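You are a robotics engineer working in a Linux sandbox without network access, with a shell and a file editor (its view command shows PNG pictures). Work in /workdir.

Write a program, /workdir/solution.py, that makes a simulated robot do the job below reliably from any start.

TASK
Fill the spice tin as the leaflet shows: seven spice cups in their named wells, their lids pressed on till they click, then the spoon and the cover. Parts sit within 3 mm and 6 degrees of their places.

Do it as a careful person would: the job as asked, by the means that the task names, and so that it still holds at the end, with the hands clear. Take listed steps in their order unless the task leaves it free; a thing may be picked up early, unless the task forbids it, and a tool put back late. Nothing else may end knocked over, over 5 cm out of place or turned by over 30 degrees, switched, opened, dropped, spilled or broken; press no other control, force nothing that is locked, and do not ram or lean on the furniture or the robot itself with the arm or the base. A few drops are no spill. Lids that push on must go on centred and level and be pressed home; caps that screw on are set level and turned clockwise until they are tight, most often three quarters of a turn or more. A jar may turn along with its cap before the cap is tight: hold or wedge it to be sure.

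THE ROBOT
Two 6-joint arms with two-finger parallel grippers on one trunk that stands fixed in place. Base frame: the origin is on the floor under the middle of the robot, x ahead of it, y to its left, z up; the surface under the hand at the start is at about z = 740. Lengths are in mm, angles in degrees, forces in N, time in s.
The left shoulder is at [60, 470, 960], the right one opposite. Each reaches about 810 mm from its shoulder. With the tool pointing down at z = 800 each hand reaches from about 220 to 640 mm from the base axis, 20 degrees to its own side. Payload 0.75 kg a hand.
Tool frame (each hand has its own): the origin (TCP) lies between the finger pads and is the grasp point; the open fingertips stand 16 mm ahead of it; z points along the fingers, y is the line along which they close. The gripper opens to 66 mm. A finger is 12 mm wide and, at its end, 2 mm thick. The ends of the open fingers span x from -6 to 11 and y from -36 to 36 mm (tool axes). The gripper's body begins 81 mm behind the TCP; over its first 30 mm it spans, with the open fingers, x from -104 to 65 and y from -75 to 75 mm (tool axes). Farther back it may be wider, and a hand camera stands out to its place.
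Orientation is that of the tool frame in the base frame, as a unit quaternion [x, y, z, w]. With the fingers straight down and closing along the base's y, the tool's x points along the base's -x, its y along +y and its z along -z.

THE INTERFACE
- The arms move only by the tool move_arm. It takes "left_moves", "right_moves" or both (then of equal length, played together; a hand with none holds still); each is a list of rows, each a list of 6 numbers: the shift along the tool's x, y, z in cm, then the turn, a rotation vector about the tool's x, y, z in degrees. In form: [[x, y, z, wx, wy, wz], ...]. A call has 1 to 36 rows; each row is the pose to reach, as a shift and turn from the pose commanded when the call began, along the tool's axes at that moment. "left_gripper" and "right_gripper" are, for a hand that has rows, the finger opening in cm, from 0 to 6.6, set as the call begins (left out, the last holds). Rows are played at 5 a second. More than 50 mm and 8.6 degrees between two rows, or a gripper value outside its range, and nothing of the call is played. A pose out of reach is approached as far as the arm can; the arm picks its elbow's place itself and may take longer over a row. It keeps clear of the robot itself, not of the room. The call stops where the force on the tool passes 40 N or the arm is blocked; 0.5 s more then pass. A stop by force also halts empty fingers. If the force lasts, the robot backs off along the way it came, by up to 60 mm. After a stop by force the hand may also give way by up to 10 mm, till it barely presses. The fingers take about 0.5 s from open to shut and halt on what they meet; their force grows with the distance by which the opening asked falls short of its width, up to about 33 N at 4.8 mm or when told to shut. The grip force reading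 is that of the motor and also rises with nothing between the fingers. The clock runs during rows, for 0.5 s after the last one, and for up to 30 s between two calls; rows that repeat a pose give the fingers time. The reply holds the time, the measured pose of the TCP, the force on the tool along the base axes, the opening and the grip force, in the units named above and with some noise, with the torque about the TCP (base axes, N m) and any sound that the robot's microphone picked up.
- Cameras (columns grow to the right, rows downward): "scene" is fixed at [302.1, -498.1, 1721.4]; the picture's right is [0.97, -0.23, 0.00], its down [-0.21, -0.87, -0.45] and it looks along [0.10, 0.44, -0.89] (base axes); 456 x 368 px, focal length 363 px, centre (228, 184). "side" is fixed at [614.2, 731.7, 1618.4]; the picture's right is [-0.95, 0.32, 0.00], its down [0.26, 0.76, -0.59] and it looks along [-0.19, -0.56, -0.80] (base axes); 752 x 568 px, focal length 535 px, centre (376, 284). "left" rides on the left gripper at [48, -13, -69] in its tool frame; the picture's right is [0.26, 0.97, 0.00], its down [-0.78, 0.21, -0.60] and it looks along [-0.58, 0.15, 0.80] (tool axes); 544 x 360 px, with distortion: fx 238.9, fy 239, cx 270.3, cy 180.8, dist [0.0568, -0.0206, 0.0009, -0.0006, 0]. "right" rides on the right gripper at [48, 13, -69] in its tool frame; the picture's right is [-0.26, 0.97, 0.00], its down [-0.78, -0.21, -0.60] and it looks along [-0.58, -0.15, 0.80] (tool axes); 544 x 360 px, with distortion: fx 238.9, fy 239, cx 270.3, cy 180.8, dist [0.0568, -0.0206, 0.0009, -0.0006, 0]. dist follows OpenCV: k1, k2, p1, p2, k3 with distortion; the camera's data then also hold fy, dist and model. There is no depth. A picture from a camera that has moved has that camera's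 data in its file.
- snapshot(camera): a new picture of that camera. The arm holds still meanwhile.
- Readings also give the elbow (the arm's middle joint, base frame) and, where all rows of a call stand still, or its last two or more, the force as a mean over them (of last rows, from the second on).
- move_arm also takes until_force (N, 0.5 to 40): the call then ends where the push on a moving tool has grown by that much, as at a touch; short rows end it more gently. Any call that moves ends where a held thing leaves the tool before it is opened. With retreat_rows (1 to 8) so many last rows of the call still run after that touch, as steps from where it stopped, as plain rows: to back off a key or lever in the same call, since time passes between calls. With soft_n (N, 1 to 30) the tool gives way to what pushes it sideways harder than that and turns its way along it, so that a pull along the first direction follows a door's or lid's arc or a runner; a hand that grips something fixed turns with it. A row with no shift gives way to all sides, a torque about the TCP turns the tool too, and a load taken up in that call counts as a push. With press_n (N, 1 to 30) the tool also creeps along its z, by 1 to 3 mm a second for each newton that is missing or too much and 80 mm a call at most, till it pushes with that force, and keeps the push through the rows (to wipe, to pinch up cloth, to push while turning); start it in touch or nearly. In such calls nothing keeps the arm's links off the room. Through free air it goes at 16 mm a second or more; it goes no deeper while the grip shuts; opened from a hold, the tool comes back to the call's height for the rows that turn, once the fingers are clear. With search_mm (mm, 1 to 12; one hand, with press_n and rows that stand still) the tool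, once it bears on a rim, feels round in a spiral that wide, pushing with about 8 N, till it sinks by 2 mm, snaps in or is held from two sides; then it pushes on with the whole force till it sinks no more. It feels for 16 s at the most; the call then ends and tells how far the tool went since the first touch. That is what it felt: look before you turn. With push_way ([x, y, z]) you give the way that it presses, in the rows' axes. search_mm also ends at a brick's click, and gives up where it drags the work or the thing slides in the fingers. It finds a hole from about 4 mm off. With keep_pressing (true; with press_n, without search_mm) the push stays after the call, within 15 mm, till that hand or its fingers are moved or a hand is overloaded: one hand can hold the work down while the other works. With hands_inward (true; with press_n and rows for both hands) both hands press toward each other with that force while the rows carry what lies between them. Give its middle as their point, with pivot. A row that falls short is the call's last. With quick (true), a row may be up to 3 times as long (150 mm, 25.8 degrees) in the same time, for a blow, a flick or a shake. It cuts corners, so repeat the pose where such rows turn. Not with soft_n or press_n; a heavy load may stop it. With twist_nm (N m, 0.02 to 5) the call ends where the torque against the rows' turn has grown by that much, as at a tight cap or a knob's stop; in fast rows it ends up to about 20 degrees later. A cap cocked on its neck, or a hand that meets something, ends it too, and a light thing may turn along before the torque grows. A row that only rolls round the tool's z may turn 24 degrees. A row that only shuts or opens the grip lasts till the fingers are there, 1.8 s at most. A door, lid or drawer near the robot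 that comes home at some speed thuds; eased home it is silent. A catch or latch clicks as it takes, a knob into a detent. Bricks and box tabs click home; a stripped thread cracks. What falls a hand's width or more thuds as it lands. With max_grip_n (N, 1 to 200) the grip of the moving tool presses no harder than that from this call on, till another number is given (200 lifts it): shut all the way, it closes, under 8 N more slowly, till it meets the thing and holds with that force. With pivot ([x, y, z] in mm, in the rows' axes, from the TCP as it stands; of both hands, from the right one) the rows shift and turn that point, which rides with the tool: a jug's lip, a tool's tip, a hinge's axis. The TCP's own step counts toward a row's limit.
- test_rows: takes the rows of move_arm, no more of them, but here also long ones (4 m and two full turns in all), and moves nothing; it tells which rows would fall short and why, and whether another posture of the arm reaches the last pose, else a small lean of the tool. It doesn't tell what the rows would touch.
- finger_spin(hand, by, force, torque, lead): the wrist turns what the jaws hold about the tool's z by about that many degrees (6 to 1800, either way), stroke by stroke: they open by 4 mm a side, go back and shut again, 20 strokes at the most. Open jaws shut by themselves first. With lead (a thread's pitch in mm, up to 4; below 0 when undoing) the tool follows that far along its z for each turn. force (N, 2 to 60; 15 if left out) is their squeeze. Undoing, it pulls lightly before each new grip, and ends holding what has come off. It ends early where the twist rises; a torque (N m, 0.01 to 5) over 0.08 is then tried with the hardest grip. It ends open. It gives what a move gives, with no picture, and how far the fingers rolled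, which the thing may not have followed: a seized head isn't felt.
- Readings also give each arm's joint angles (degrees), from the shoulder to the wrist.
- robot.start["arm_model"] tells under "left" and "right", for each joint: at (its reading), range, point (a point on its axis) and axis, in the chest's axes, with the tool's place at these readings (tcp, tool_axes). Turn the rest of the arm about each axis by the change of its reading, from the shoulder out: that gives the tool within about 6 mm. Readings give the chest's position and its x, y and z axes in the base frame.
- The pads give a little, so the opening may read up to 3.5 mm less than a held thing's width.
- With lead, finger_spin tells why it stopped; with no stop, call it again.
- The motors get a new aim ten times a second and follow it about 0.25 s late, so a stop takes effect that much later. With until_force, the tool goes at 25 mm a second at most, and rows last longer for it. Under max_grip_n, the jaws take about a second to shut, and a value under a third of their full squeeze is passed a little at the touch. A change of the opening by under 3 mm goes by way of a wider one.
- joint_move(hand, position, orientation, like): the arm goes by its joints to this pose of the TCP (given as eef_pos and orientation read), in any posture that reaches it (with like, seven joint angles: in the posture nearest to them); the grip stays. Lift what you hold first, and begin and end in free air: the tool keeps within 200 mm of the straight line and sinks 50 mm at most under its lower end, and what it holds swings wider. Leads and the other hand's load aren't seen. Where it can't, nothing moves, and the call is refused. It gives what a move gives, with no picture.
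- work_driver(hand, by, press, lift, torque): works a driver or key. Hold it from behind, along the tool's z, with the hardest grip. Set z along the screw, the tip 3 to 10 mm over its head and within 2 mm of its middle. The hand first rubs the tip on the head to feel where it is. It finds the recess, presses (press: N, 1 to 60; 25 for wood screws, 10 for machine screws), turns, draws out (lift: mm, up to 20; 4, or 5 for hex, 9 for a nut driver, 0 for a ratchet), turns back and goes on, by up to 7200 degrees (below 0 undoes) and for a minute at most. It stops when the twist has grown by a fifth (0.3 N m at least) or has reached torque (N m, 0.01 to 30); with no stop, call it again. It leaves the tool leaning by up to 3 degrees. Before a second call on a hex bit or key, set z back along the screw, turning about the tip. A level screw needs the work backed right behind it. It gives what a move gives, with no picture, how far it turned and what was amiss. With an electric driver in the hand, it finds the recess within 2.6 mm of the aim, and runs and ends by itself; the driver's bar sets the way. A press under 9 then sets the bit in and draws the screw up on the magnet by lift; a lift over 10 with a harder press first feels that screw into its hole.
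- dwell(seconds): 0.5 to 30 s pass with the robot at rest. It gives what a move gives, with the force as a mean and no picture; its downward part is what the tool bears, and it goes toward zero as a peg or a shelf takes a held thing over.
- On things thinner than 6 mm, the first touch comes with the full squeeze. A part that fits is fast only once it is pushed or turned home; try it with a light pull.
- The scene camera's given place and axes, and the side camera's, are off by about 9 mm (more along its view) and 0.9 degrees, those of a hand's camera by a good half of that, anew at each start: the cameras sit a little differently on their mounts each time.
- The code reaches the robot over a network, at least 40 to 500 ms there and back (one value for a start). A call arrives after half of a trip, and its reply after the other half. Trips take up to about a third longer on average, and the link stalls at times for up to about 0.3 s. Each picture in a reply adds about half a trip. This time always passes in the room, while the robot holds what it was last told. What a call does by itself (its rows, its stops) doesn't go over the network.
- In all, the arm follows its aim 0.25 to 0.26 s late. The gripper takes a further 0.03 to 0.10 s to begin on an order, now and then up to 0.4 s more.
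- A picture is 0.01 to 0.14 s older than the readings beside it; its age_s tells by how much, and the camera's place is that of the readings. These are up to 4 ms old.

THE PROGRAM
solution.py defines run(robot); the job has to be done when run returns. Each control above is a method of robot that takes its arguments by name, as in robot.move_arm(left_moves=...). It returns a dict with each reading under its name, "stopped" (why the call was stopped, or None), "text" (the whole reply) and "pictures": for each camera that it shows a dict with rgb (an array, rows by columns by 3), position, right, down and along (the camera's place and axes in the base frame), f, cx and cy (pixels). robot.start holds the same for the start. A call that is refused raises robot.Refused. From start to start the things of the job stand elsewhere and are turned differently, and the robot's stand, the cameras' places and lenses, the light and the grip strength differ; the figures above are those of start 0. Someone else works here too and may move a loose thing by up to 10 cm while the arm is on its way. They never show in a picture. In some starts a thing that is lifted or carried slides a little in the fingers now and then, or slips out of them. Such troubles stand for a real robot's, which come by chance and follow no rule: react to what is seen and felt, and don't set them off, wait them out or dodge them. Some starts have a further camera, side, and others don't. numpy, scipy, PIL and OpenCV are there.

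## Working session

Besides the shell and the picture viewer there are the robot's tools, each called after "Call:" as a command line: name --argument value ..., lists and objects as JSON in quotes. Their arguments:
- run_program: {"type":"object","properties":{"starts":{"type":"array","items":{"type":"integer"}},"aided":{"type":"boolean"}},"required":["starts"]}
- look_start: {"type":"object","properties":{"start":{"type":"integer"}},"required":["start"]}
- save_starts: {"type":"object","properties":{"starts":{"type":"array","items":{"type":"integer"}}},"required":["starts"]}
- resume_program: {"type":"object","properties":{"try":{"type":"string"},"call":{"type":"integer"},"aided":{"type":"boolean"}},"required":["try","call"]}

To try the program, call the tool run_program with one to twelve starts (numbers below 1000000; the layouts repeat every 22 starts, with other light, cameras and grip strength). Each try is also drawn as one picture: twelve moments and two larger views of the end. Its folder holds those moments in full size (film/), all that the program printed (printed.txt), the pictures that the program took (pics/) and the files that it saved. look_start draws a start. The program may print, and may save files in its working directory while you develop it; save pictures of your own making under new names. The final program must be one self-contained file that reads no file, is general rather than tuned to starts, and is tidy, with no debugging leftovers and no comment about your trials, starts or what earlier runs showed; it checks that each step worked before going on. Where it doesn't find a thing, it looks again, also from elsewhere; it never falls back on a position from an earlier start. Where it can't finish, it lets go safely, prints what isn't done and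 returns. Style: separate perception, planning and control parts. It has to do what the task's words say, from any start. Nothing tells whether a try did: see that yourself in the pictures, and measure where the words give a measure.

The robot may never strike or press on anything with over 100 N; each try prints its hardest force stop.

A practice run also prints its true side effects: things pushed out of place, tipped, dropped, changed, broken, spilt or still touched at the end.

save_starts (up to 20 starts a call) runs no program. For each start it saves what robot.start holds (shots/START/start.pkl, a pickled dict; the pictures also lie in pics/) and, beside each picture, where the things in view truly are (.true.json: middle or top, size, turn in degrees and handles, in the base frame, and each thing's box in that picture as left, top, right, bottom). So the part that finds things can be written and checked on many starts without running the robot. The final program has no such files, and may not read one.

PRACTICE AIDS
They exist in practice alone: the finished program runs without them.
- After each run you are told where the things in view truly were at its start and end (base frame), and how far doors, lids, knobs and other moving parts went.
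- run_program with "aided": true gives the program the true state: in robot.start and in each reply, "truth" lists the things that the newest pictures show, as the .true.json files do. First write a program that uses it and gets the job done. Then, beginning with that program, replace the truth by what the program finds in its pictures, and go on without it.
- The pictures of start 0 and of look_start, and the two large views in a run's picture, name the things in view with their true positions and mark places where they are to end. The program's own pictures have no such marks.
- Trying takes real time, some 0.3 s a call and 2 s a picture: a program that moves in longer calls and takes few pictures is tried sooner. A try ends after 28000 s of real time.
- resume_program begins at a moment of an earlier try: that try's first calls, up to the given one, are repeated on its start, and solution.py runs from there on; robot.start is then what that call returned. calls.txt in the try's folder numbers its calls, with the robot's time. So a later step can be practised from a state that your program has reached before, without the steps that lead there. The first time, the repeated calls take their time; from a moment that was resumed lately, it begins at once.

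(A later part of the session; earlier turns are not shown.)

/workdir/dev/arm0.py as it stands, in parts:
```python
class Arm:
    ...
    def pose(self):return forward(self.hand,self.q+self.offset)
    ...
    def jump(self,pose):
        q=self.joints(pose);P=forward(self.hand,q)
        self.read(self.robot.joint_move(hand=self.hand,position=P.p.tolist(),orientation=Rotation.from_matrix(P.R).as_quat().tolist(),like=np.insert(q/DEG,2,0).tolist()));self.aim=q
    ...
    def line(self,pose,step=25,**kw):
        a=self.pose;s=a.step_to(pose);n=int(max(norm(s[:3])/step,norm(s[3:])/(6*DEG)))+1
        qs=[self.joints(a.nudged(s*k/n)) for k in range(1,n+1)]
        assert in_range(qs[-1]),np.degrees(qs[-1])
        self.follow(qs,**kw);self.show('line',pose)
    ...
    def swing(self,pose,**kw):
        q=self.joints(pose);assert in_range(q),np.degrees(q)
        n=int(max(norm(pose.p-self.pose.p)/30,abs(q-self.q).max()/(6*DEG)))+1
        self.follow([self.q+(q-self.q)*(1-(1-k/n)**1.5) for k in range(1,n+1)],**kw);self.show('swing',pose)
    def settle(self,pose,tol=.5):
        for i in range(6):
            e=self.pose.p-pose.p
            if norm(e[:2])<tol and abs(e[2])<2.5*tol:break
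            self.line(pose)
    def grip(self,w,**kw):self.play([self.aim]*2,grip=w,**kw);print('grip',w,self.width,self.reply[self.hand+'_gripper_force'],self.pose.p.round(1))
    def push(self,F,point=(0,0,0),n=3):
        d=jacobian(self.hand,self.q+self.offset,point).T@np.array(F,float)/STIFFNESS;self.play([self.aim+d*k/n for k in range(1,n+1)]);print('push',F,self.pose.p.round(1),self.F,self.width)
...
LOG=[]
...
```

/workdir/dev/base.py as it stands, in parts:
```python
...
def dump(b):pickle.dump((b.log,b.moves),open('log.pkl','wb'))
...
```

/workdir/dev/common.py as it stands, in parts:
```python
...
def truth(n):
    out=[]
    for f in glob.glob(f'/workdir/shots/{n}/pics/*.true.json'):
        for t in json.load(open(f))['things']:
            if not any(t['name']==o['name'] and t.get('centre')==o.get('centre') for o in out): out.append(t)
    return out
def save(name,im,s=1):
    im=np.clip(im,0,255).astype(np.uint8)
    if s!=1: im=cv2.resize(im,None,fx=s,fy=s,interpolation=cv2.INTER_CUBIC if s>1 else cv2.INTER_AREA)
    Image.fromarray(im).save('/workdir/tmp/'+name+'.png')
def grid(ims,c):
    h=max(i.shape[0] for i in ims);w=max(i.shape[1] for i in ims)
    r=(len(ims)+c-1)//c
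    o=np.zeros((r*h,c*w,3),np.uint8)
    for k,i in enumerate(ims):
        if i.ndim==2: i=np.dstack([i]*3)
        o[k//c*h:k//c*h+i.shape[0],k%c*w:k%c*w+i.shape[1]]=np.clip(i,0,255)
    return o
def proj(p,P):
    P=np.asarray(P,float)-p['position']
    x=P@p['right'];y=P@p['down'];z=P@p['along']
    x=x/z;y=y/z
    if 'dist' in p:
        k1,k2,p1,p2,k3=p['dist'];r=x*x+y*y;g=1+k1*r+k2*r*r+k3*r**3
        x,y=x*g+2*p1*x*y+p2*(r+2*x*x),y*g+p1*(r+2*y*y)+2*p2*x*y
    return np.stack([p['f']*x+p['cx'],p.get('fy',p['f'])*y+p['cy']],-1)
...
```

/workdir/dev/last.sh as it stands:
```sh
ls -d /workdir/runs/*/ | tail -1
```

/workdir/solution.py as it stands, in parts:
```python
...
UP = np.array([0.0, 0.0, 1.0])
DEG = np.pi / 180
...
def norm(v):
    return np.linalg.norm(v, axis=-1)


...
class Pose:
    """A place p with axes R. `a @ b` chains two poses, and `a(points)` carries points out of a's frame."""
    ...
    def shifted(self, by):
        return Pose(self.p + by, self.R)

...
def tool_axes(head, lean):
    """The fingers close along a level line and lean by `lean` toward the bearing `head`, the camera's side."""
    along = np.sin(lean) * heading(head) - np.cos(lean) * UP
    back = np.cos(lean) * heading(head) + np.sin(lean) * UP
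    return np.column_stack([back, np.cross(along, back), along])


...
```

View /workdir/tmp/a.png

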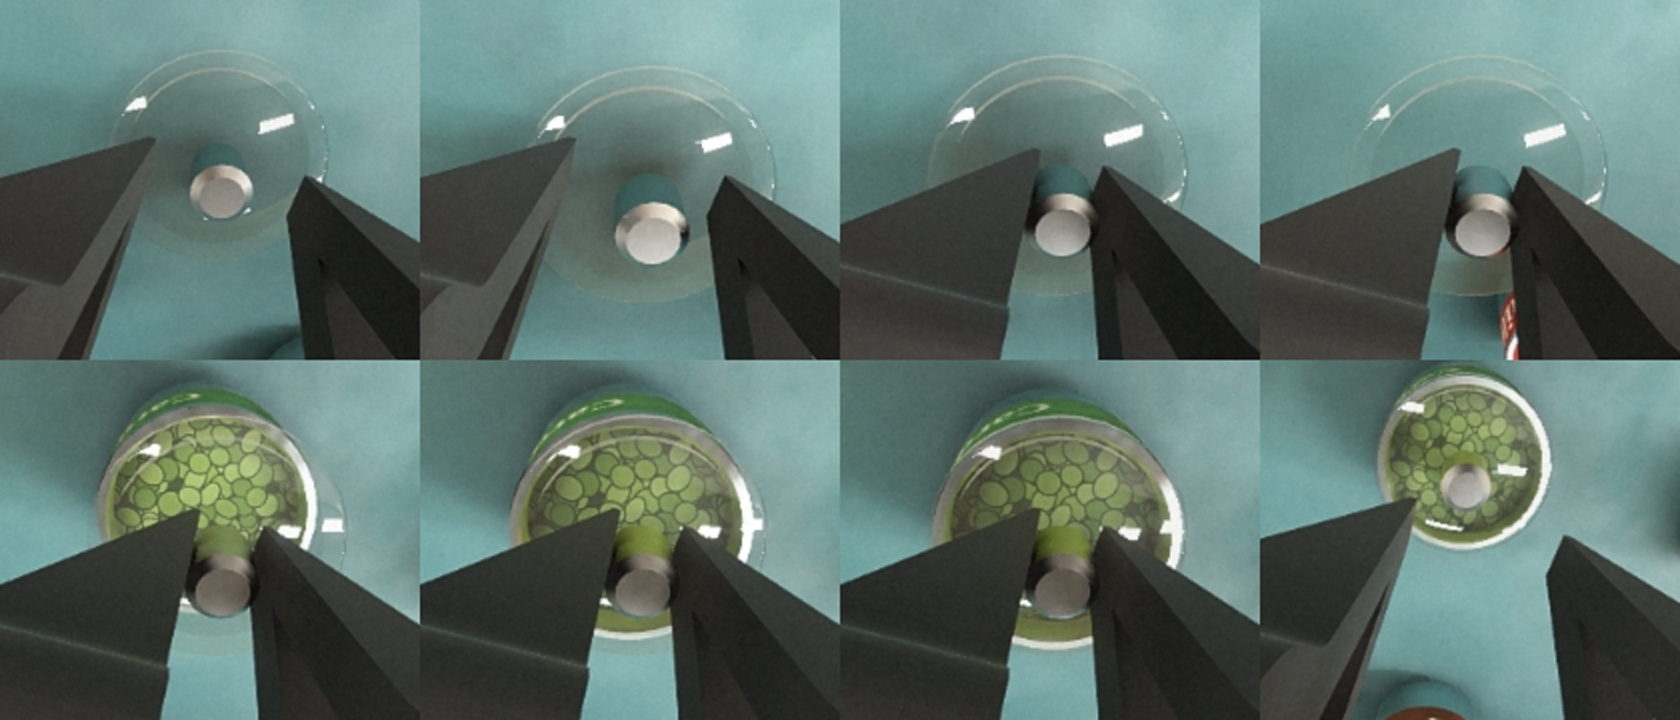

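```bash
cd /workdir && cat > dev/x.py <<'E'
V=False
np.set_printoptions(precision=2,suppress=True,linewidth=200)
def near(a,name,p=None,say=True):
    r=a.robot.snapshot(camera=a.hand);LOG.append(dict(cam=a.hand,tag=name,pic=r['pictures'][a.hand],read=a.reply,truth=r.get('truth'),pose=(a.pose.p,a.pose.R)));pickle.dump(LOG,open('log.pkl','wb'))
    p=a.pose.p if p is None else p
    T=[t for t in r['truth'] if t['name']==name]
    if not T:print('not seen',name);return None,None
    t=min(T,key=lambda t:norm((np.array(t['centre'])-p)[:2]))
    if say:print('   ',name,t['centre'],'yaw',t['yaw'],'tilt',t['tilt'],t['foot_top_z'],'tcp',a.pose.p.round(1),a.F)
    return np.array(t['centre']),t
def run(robot):
    L=Arm(robot,'left',[-1.44,0.17,-0.18,2.6,1.84,1.63]);A=Arm(robot,'right',[-0.73,-0.21,0.17,2.64,-0.61,2.19])
    L.jump(Pose([330,470,1040],tool_axes(-30*DEG,20*DEG)));A.jump(Pose([330,-170,960],tool_axes(20*DEG,20*DEG)))
    s=np.array([360,-118,740.])
    for hd,ln in ((70,5),(70,36),(5,45),(5,36),(5,5)):
        R=tool_axes(hd*DEG,ln*DEG);A.jump(Pose(s+UP*160,R));A.line(Pose(s+UP*110,R));near(A,'spice spoon',say=0);A.line(Pose(s+UP*75,R));near(A,'spice spoon',say=0);A.line(Pose(s+UP*160,R))
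    P=Pose(s+UP*60-R[:,0]*3,R);A.line(P.shifted(UP*30),grip=36);A.settle(P.shifted(UP*30),1);A.line(P);near(A,'spice spoon');A.grip(0,max_grip_n=20);near(A,'spice spoon')
    A.line(P.shifted(UP*70));c,t=near(A,'spice spoon');dz=A.pose.p[2]-t['foot_top_z'][0]
    k=np.array([349,40,780.]);P=Pose(k+UP*(dz+6),R);A.swing(P.shifted(UP*20));A.line(P)
    for i in range(2):
        c,t=near(A,'spice spoon');P=Pose(np.r_[(A.pose.p+k-c)[:2],P.p[2]],R);A.settle(P,.7)
    near(A,'spice spoon')
    for d in (8,14,20,26,32,38,44):
        A.line(P.shifted(-UP*d),learn=False);near(A,'spice spoon')
        if A.F[2]>9:break
    A.grip(36);A.line(P.shifted(UP*50));near(A,'spice spoon')
    s=np.array([450,-260,740.]);R=tool_axes(15*DEG,30*DEG);P=Pose(s+UP*88,R)
    A.swing(P.shifted(UP*100),grip=45);near(A,'tin cover');A.line(P.shifted(UP*40));A.settle(P.shifted(UP*40),1);near(A,'tin cover');A.line(P);near(A,'tin cover');A.grip(0,max_grip_n=200);near(A,'tin cover')
    A.line(P.shifted(UP*90));c,t=near(A,'tin cover');dz=A.pose.p[2]-t['foot_top_z'][0]
    k=np.array([438,40,780.]);R=tool_axes(35*DEG,30*DEG);P=Pose(k+UP*(dz+40),R);A.line(P)
    for i in range(2):
        c,t=near(A,'tin cover');P=Pose(np.r_[(A.pose.p+k-c)[:2],780+dz],R);A.settle(P,.7)
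    for d in (8,14,20,24,28,32):
        A.line(P.shifted(-UP*d),learn=False);near(A,'tin cover')
        if A.F[2]>12:break
    A.push([0,0,-10]);near(A,'tin cover');A.push([0,0,10])
    A.grip(45);A.line(P.shifted(UP*70));near(A,'tin cover')
E
cat src/00* src/10* dev/arm0.py dev/x.py > solution.py
```

```text
(no output)
```

Call:
run_program --starts '[7]' --aided true

```text
start 7: the program ran to its end; ended at 90 s after 102 calls; force stops 0; side effects: none; picture: runs/010_start7/film.png
truly, at the start (base frame, mm): spice tin middle [438.0, 40.0, 760.0], turned -90.0 degrees; garam masala cup middle [271.0, 349.0, 761.0], turned 134.0 degrees; turmeric cup middle [608.0, 425.0, 761.0], turned 95.0 degrees; chilli cup middle [234.0, 200.0, 761.0], turned -130.0 degrees; cardamom cup middle [418.0, 367.0, 761.0], turned -107.0 degrees; mustard cup middle [679.0, 322.0, 761.0], turned 26.0 degrees; coriander cup middle [546.0, 222.0, 761.0], turned -130.0 degrees; mace cup middle [471.0, 475.0, 761.0], turned -128.0 degrees; spice spoon middle [360.0, -118.0, 774.0], turned -85.0 degrees; tin cover middle [450.0, -260.0, 787.0], turned -90.0 degrees; cup lid middle [324.0, 226.0, 751.0], turned 170.0 degrees; cup lid middle [241.0, 61.0, 751.0], turned -77.0 degrees; cup lid middle [242.0, -58.0, 751.0], turned 41.0 degrees; cup lid middle [260.0, -140.0, 751.0], turned -90.0 degrees; cup lid middle [276.0, -276.0, 751.0], turned -92.0 degrees; cup lid middle [476.0, -460.0, 751.0], turned -119.0 degrees
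truly, at the end (base frame, mm): spice tin middle [439.0, 40.0, 760.0], turned -90.0 degrees; garam masala cup middle [271.0, 349.0, 761.0], turned 134.0 degrees; turmeric cup middle [608.0, 425.0, 761.0], turned 95.0 degrees; chilli cup middle [234.0, 200.0, 761.0], turned -130.0 degrees; cardamom cup middle [418.0, 367.0, 761.0], turned -107.0 degrees; mustard cup middle [679.0, 322.0, 761.0], turned 26.0 degrees; coriander cup middle [546.0, 222.0, 761.0], turned -130.0 degrees; mace cup middle [471.0, 475.0, 761.0], turned -128.0 degrees; spice spoon middle [350.0, 40.0, 786.0], turned -86.0 degrees; tin cover middle [439.0, 41.0, 801.0], turned -70.0 degrees; cup lid middle [324.0, 226.0, 751.0], turned 170.0 degrees; cup lid middle [241.0, 61.0, 751.0], turned -77.0 degrees; cup lid middle [242.0, -58.0, 751.0], turned 41.0 degrees; cup lid middle [260.0, -140.0, 751.0], turned -90.0 degrees; cup lid middle [276.0, -276.0, 751.0], turned -92.0 degrees; cup lid middle [476.0, -460.0, 751.0], turned -119.0 degrees
49.0, 39.0, 798.0] yaw -85.0 tilt 1 [769.0, 826.0] tcp [346.   40.3 821.4] [ -7.2 -12.4   1.6]
    spice spoon [349.0, 39.0, 794.0] yaw -85.0 tilt 2 [765.0, 822.0] tcp [346.2  40.7 817.2] [0.2 0.9 1.7]
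    spice spoon [349.0, 40.0, 790.0] yaw -85.0 tilt 2 [761.0, 818.0] tcp [346.2  41.1 813.2] [1.8 1.1 3.3]
    spice spoon [350.0, 40.0, 786.0] yaw -85.0 tilt 2 [758.0, 815.0] tcp [347.1  41.8 809.8] [ 1.7 -0.1  6.6]
    spice spoon [350.0, 41.0, 786.0] yaw -86.0 tilt 2 [758.0, 815.0] tcp [347.1  43.3 809.1] [ 3.3  4.1 12.7]
grip 36 36.5 0.1 [345.3  42.2 798.6]
    spice spoon [349.0, 40.0, 786.0] yaw -86.0 tilt 0 [758.0, 814.0] tcp [345.   40.7 888.2] [ 0.5  0.9 -3.9]
    tin cover [450.0, -260.0, 787.0] yaw -90.0 tilt 0 [740.0, 834.0] tcp [ 451.5 -259.2  929.1] [ 5.9  6.1 -0.6]
    tin cover [450.0, -260.0, 787.0] yaw -90.0 tilt 0 [740.0, 834.0] tcp [ 450.3 -259.6  868.7] [ 5.2  4.5 -3.1]
    tin cover [450.0, -260.0, 787.0] yaw -90.0 tilt 0 [740.0, 834.0] tcp [ 449.3 -260.5  827.8] [1.3 0.2 2.9]
grip 0 25.0 32.8 [ 449.3 -260.   827.2]
    tin cover [450.0, -261.0, 787.0] yaw -90.0 tilt 0 [740.0, 834.0] tcp [ 449.3 -260.   827.2] [ 1.2 -0.1  1.8]
    tin cover [449.0, -263.0, 874.0] yaw -90.0 tilt 0 [827.0, 921.0] tcp [ 448.2 -261.4  914.2] [ 0.4  1.1 -7.1]
    tin cover [437.0, 38.0, 862.0] yaw -70.0 tilt 0 [814.0, 909.0] tcp [436.   39.5 901.3] [ -8.  -11.7  -3.3]
    tin cover [439.0, 41.0, 830.0] yaw -70.0 tilt 1 [780.0, 879.0] tcp [437.6  42.  869.2] [ -5.9 -11.   -1.5]
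    tin cover [438.0, 41.0, 820.0] yaw -70.0 tilt 1 [771.0, 869.0] tcp [437.9  42.1 860.6] [1.1 1.1 0.2]
    tin cover [438.0, 41.0, 815.0] yaw -70.0 tilt 1 [766.0, 864.0] tcp [436.8  42.  854.7] [0.1 1.  1.4]
    tin cover [438.0, 41.0, 809.0] yaw -70.0 tilt 0 [761.0, 857.0] tcp [436.9  41.7 848.9] [0.7 1.  0.2]
    tin cover [438.0, 41.0, 805.0] yaw -70.0 tilt 0 [757.0, 852.0] tcp [436.9  41.6 844.3] [0.9 0.5 0. ]
    tin cover [438.0, 41.0, 801.0] yaw -70.0 tilt 0 [754.0, 849.0] tcp [437.1  41.5 841.2] [1.4 0.3 0.4]
    tin cover [438.0, 41.0, 801.0] yaw -70.0 tilt 0 [754.0, 848.0] tcp [437.6  42.1 840.8] [-0.7 -1.   4. ]
push [0, 0, -10] [437.9  41.8 840.7] [ 0.8  0.  11.6] 25.0
    tin cover [438.0, 41.0, 801.0] yaw -70.0 tilt 0 [754.0, 848.0] tcp [437.9  41.8 840.7] [ 0.8  0.  11.6]
push [0, 0, 10] [438.   42.5 840.2] [2.2 4.4 6.6] 25.0
grip 45 45.1 0.0 [437.8  42.1 838.5]
    tin cover [439.0, 41.0, 801.0] yaw -70.0 tilt 0 [754.0, 848.0] tcp [437.3  42.3 946.2] [-0.3  0.5 -3.7]
```

```bash
cd /workdir && head -12 $(sh dev/last.sh)printed.txt | cut -c1-200
```

```text
    spice spoon [360.0, -118.0, 774.0] yaw -85.0 tilt 0 [746.0, 802.0] tcp [ 357.1 -117.5  798.6] [-0.1  0.6  2.2]
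grip 0 20.5 18.2 [ 357.5 -117.3  797.9]
    spice spoon [360.0, -119.0, 774.0] yaw -85.0 tilt 2 [746.0, 802.0] tcp [ 357.5 -117.3  797.9] [1.6 3.1 3.7]
    spice spoon [361.0, -120.0, 845.0] yaw -85.0 tilt 2 [817.0, 874.0] tcp [ 358.  -118.1  868.9] [-0.6  0.5 -4.3]
    spice spoon [351.0, 38.0, 813.0] yaw -85.0 tilt 2 [785.0, 842.0] tcp [348.2  39.6 837.9] [0.2 0.  3.1]
    spice spoon [349.0, 40.0, 813.0] yaw -85.0 tilt 1 [785.0, 841.0] tcp [345.9  41.1 836.8] [-4.6 -9.1  0.3]
    spice spoon [349.0, 40.0, 813.0] yaw -85.0 tilt 1 [785.0, 841.0] tcp [345.9  41.1 836.8] [-4.6 -9.1  0.3]
    spice spoon [349.0, 39.0, 806.0] yaw -85.0 tilt 2 [778.0, 835.0] tcp [345.9  40.6 829.5] [ 7.6 16.4 -1.4]
    spice spoon [349.0, 39.0, 798.0] yaw -85.0 tilt 1 [769.0, 826.0] tcp [346.   40.3 821.4] [ -7.2 -12.4   1.6]
    spice spoon [349.0, 39.0, 794.0] yaw -85.0 tilt 2 [765.0, 822.0] tcp [346.2  40.7 817.2] [0.2 0.9 1.7]
    spice spoon [349.0, 40.0, 790.0] yaw -85.0 tilt 2 [761.0, 818.0] tcp [346.2  41.1 813.2] [1.8 1.1 3.3]
    spice spoon [350.0, 40.0, 786.0] yaw -85.0 tilt 2 [758.0, 815.0] tcp [347.1  41.8 809.8] [ 1.7 -0.1  6.6]
```

```bash
cd /workdir
cd dev && python -c "
from common import *
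L=pickle.load(open('../runs/010_start7/log.pkl','rb'))
ims=[]
for i in list(range(13))+[15,17]:
    l=L[i];t=[t for t in l['truth'] if t['name']=='spice spoon'][0];u,v=proj(l['pic'],t['centre']).astype(int);v=max(v,75)
    ims.append(l['pic']['rgb'][v-75:v+65,u-70:u+70])
save('a',grid(ims,5),2.2)
C=[l for l in L if l['tag']=='tin cover']
save('b',grid([C[i]['pic']['rgb'] for i in (0,1,3,5,7,-1)],3),.9)
"
```

```text
(no output)
```

View /workdir/tmp/a.png

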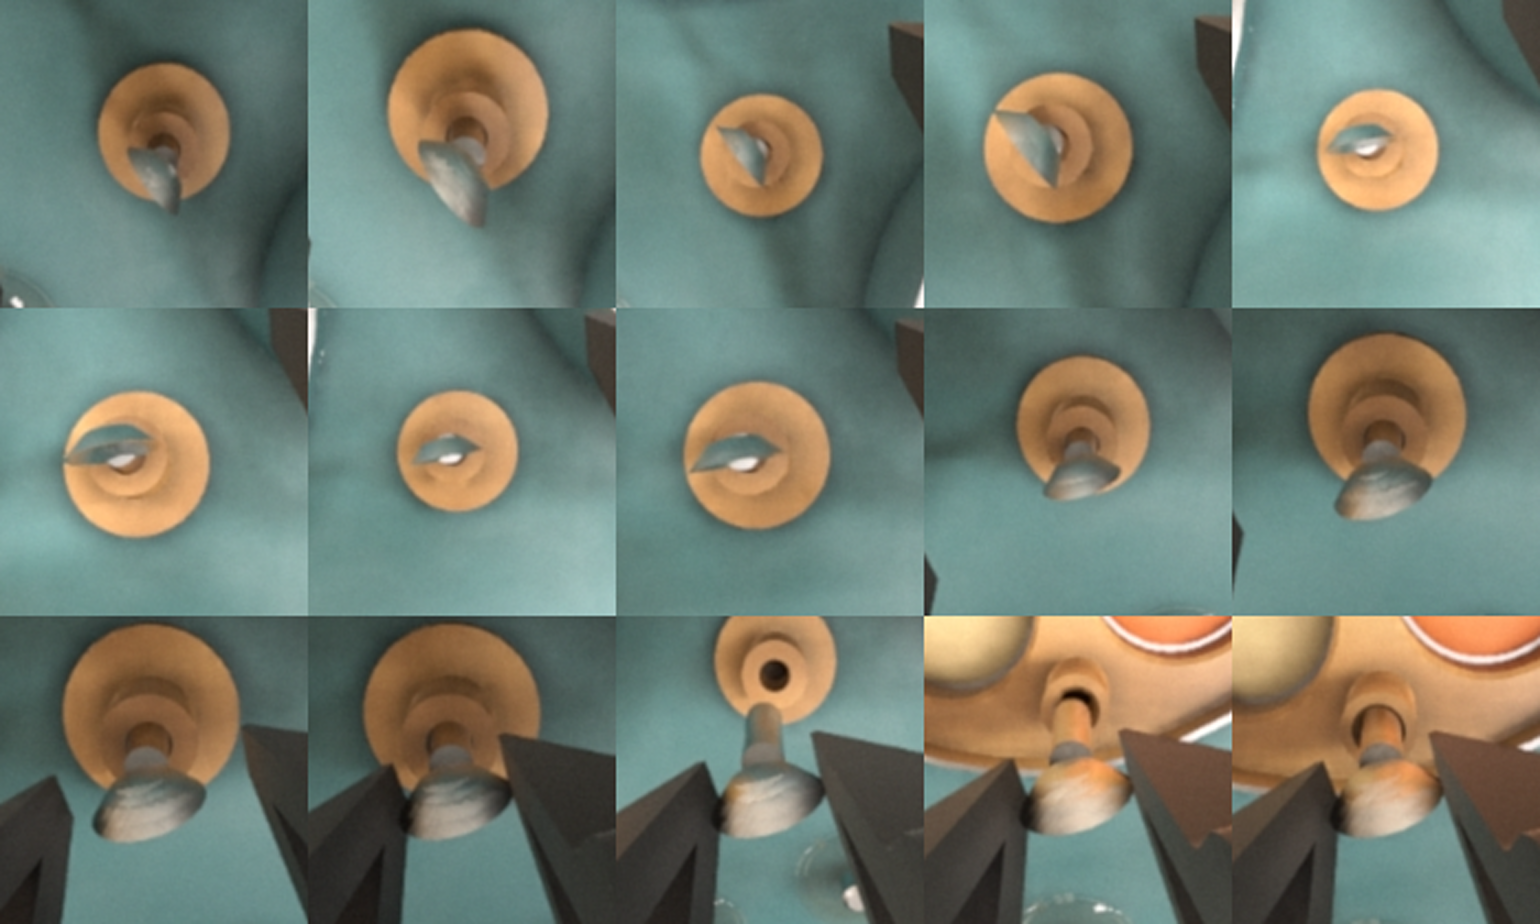

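View /workdir/tmp/b.png

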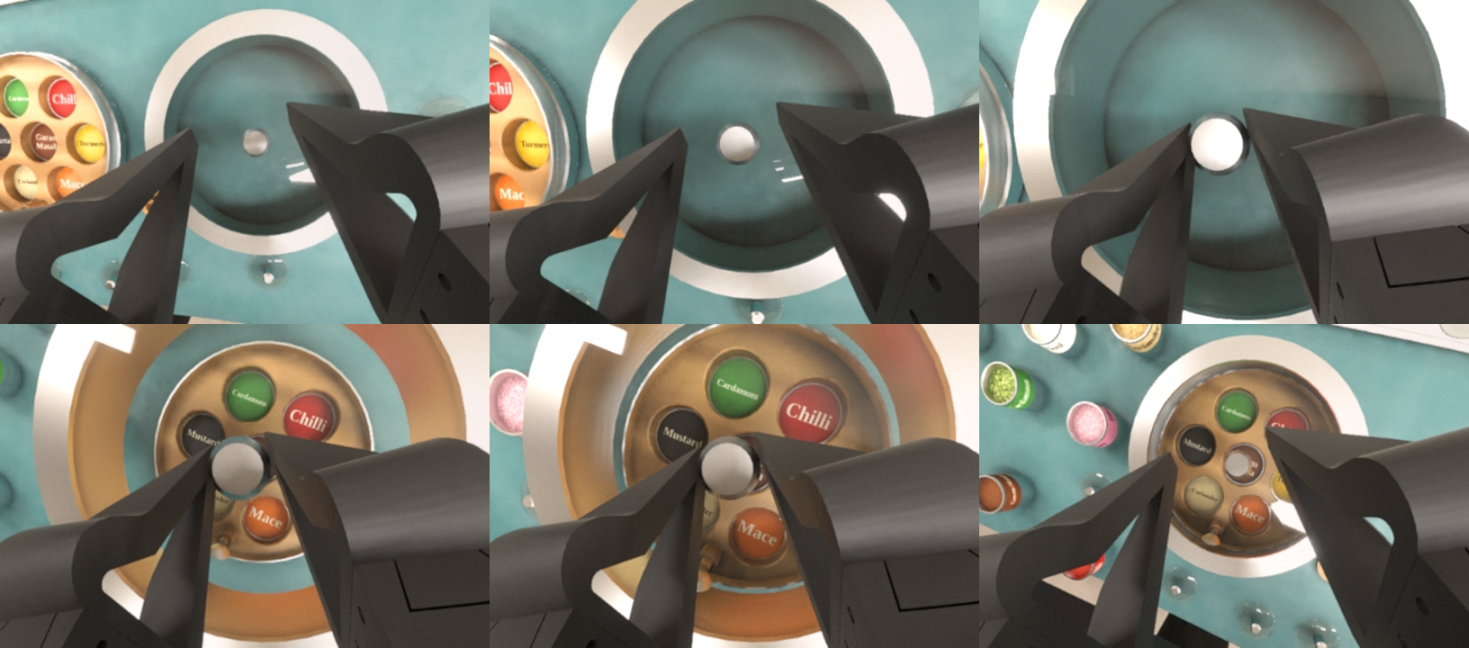

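```bash
cd /workdir/dev && python -c "
from common import *
L,_=pickle.load(open('../runs/004_start7/log.pkl','rb'))
F=[l for l in L if l['tag']=='fing' and l['cam']=='left'];print([l['read']['left_gripper_width'] for l in F])
ims=[]
for l in (F[0],F[2],F[3],F[4]):
    im=cv2.resize((255*(l['pic']['rgb'][90:]/255.)**.6).astype(np.uint8),None,fx=1.6,fy=1.6,interpolation=2)
    for x in range(0,544,50):cv2.putText(im,str(x),(int(x*1.6),10),0,.4,(255,0,0));im[::8,int(x*1.6)]=(255,0,0)
    for y in range(100,360,50):cv2.putText(im,str(y),(0,int((y-90)*1.6)+10),0,.4,(255,0,0));im[int((y-90)*1.6),::8]=(255,0,0)
    ims.append(im)
save('a',grid(ims,2))
for n in range(22):
    T={t['name']:t for t in truth(n)+(truth(n+22) if n<18 else [])};t=T['spice tin'];c=np.array(t['centre'][:2]);y=np.radians(t['yaw']);k=c+89*np.array([np.sin(y),-np.cos(y)])
    d=lambda p:'%d/%d'%(np.hypot(p[0]-60,p[1]-470),np.hypot(p[0]-60,p[1]+470));s=T.get('spice spoon');v=T.get('tin cover')
    print(n,c,t['yaw'],'tin',d(c),'sock',d(k),'spoon',s and (d(s['centre']),s['yaw']),'cover',v and (d(v['centre']),v['yaw']),'cupmax',max(int(np.hypot(t['centre'][0]-60,t['centre'][1]-470)) for t in T.values() if t['name'].endswith('cup')))
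"
```

```text
[65.9, 49.9, 30.1, 12.2, 0.0]
0 [560.  84.] -90.0 tin 631/746 sock 563/689 spoon ('659/550', -90.0) cover ('838/554', -90.0) cupmax 700
1 [557.  55.] -97.0 tin 647/722 sock 574/673 spoon ('697/516', -95.0) cover ('884/594', -90.0) cupmax 611
2 [556.   8.] 91.0 tin 677/688 sock 744/756 spoon ('705/466', -84.0) cover ('961/539', -3.0) cupmax 691
3 [432.  56.] -96.0 tin 556/644 sock 494/605 spoon ('680/420', -90.0) cover ('852/470', -93.0) cupmax 467
4 [517.  71.] -93.0 tin 606/708 sock 539/658 spoon ('670/500', -99.0) cover ('852/487', -90.0) cupmax 681
5 [571.  12.] -178.0 tin 686/702 sock 627/764 spoon ('760/464', -92.0) cover ('950/567', -88.0) cupmax 647
6 [470. 150.] -93.0 tin 520/743 sock 450/702 spoon ('607/496', -73.0) cover ('861/539', 90.0) cupmax 559
7 [438.  40.] -90.0 tin 572/634 sock 518/586 spoon ('660/462', -85.0) cover ('827/442', -90.0) cupmax 636
8 [579. 106.] -92.0 tin 633/775 sock 561/721 spoon ('666/543', -74.0) cover ('943/531', -68.0) cupmax 633
9 [608. 149.] -87.0 tin 635/826 sock 562/766 spoon ('650/621', -90.0) cover ('860/632', -83.0) cupmax 690
10 [500. -36.] 177.0 tin 670/618 sock 609/686 spoon ('756/436', -97.0) cover ('1010/467', 17.0) cupmax 662
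11 [480. 159.] 91.0 tin 522/756 sock 595/810 spoon ('628/605', -112.0) cover ('796/532', 95.0) cupmax 603
12 [501. 100.] -87.0 tin 575/720 sock 514/666 spoon ('646/505', -86.0) cover ('821/560', 178.0) cupmax 598
13 [468.  90.] -88.0 tin 557/692 sock 498/641 spoon ('616/494', -92.0) cover ('821/471', -83.0) cupmax 494
14 [543.   9.] -87.0 tin 667/680 sock 610/616 spoon ('756/460', -86.0) cover ('946/546', -90.0) cupmax 528
15 [513.  -5.] -95.0 tin 656/649 sock 592/596 spoon ('718/440', -95.0) cover ('1042/540', -79.0) cupmax 597
16 [504.   7.] -87.0 tin 641/651 sock 587/590 spoon ('727/487', -80.0) cover ('895/468', -90.0) cupmax 632
17 [487. 106.] -93.0 tin 561/717 sock 493/671 spoon ('658/560', -116.0) cover ('872/541', -91.0) cupmax 694
18 [577.  47.] -94.0 tin 667/731 sock 597/676 spoon ('687/504', -85.0) cover ('889/514', -97.0) cupmax 549
19 [470.  -9.] -87.0 tin 630/616 sock 580/558 spoon ('697/409', -90.0) cover ('896/445', -95.0) cupmax 612
20 [486.  -2.] -86.0 tin 635/632 sock 585/571 spoon ('745/410', -108.0) cover ('884/510', -92.0) cupmax 605
21 [440. 103.] -90.0 tin 528/687 sock 468/642 spoon ('624/536', -99.0) cover ('828/489', -91.0) cupmax 608
```

View /workdir/tmp/a.png

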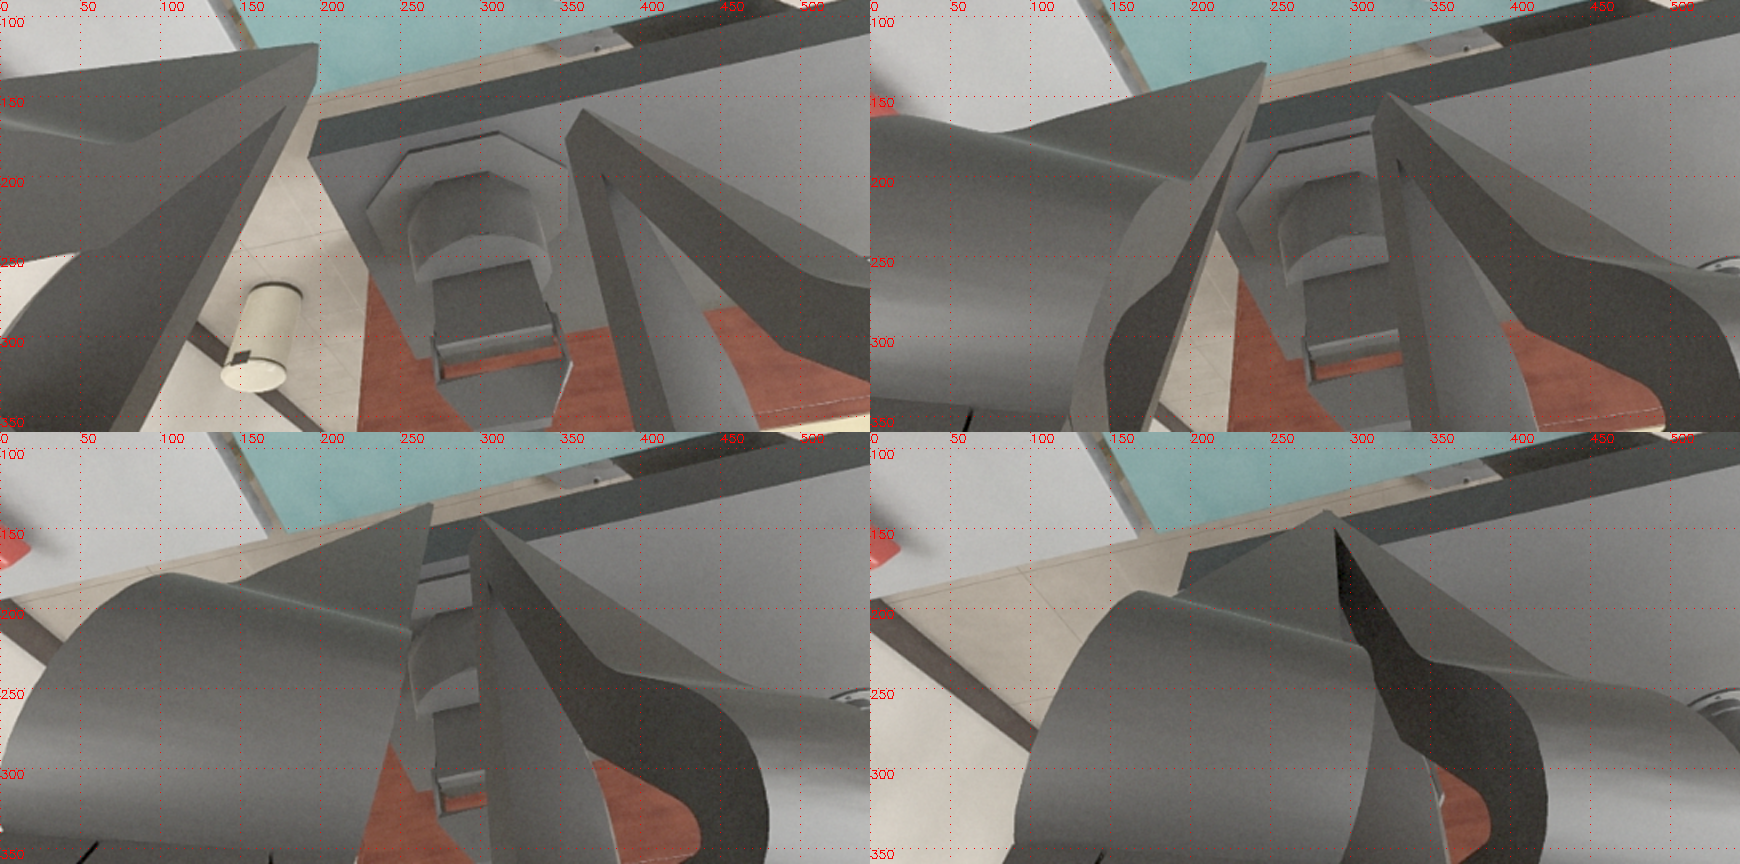

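```bash
cd /workdir/dev && python kin.py | grep rms | head -4 | cut -c1-230; cat > fing.py <<'E'
from common import *
from scipy.optimize import least_squares
from scipy.spatial.transform import Rotation as Rot
np.set_printoptions(precision=1,suppress=True)
L,_=pickle.load(open('../runs/004_start7/log.pkl','rb'));p=[l for l in L if l['cam']=='left'][0]['pic']
import sys
m=np.array(eval(sys.argv[1]))
R=Rot.from_rotvec(m[3:],degrees=True).as_matrix()@Rot.from_rotvec([-31.133,-23.982,72.428],degrees=True).as_matrix()
p=dict(p,position=np.array([47.9,-12.55,-69.57])+m[:3],right=R[:,0],down=R[:,1],along=R[:,2])
D=dict(A=[(-1,66,198.8,118.1),(-1,30,247.5,130),(-1,12,270,135.6),(1,66,363.8,158.8),(1,30,323,148),(1,12,302,142.5)],
B=[(-1,66,198.8,141),(1,66,353,177.5),(1,30,313.8,168)],
C=[(-1,66,81,179.4),(-1,30,203,202.5),(-1,12,256,215),(-1,0,292.5,223),(1,66,507,260),(1,30,425,246)],
D=[(-1,30,81,173),(-1,12,147,183.8),(-1,0,190.6,191),(1,30,512,259),(1,12,469,247.5),(1,0,436,242)],
E=[(-1,12,103,178),(-1,0,165.6,188.8)],F=[(1,30,544,350),(1,12,480,325),(1,0,423,315)],G=[(1,66,488,308),(1,30,405,295),(1,12,368,288),(1,0,332,282)])
for k,v in D.items():
    r=least_squares(lambda x:np.ravel([proj(p,[x[0],s*(w/2+x[1]),x[2]])-[a,b] for s,w,a,b in v]),[10,0,-10]);print(k,r.x,abs(r.fun).max())
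E
python kin.py | grep '^7 left' | head -1 | sed 's/.*mount \[\([^]]*\)\].*/\1/' | xargs | tr ' ' ',' | xargs python fing.py
```

```text
3 left rms [0.33 0.47 0.42 1.15 0.38 0.15] dq [-0.11  0.2  -0.27 -1.05  1.98  0.85] mount [ 3.11  3.24 -3.13  0.46 -0.35 -0.15] sag [-0. -0.  0.  0.] tin [-2.15  2.82  0.38  0.4   0.1 ]
3 right rms [0.33 0.34 1.53 0.77 0.93 0.19] dq [-0.61 -0.12 -0.17  1.91  0.22 -1.6 ] mount [ 0.71 -4.63 -2.65 -0.18 -0.5  -0.11] sag [ 0.  0.  0. -0.] tin [ 0.23  0.37  0.18 -0.2  -0.12]
7 left rms [0.2  0.22 0.27 0.29 0.37 0.1 ] dq [-1.44  0.17 -0.18  2.6   1.84  1.63] mount [ 0.1  -4.08  1.   -0.01 -0.01 -0.12] sag [-0. -0. -0.  0.] tin [-0.42  0.39  0.35  0.57  0.19]
7 right rms [0.28 0.35 0.24 0.28 0.28 0.14] dq [-0.73 -0.21  0.17  2.64 -0.61  2.19] mount [-0.39  0.59 -6.77 -0.41  0.07  0.22] sag [ 0.  0.  0. -0.] tin [ 0.93  2.61  0.14 -0.04 -0.16]
A [ 8.8  0.2 14.9] 1.1122700913613812
B [ 0.5 -1.1 12.6] 0.9907480461135947
C [ 19.9   5.3 -39.5] 3.0186487315503427
D [ 21.4  22.8 -39.3] 4.40209066597663
E [ 29.6  23.3 -48.5] 0.5032771022281679
F [ 27.3   4.5 -57.4] 11.012094201956472
G [ 10.8   5.5 -43.9] 4.010252622782218
```

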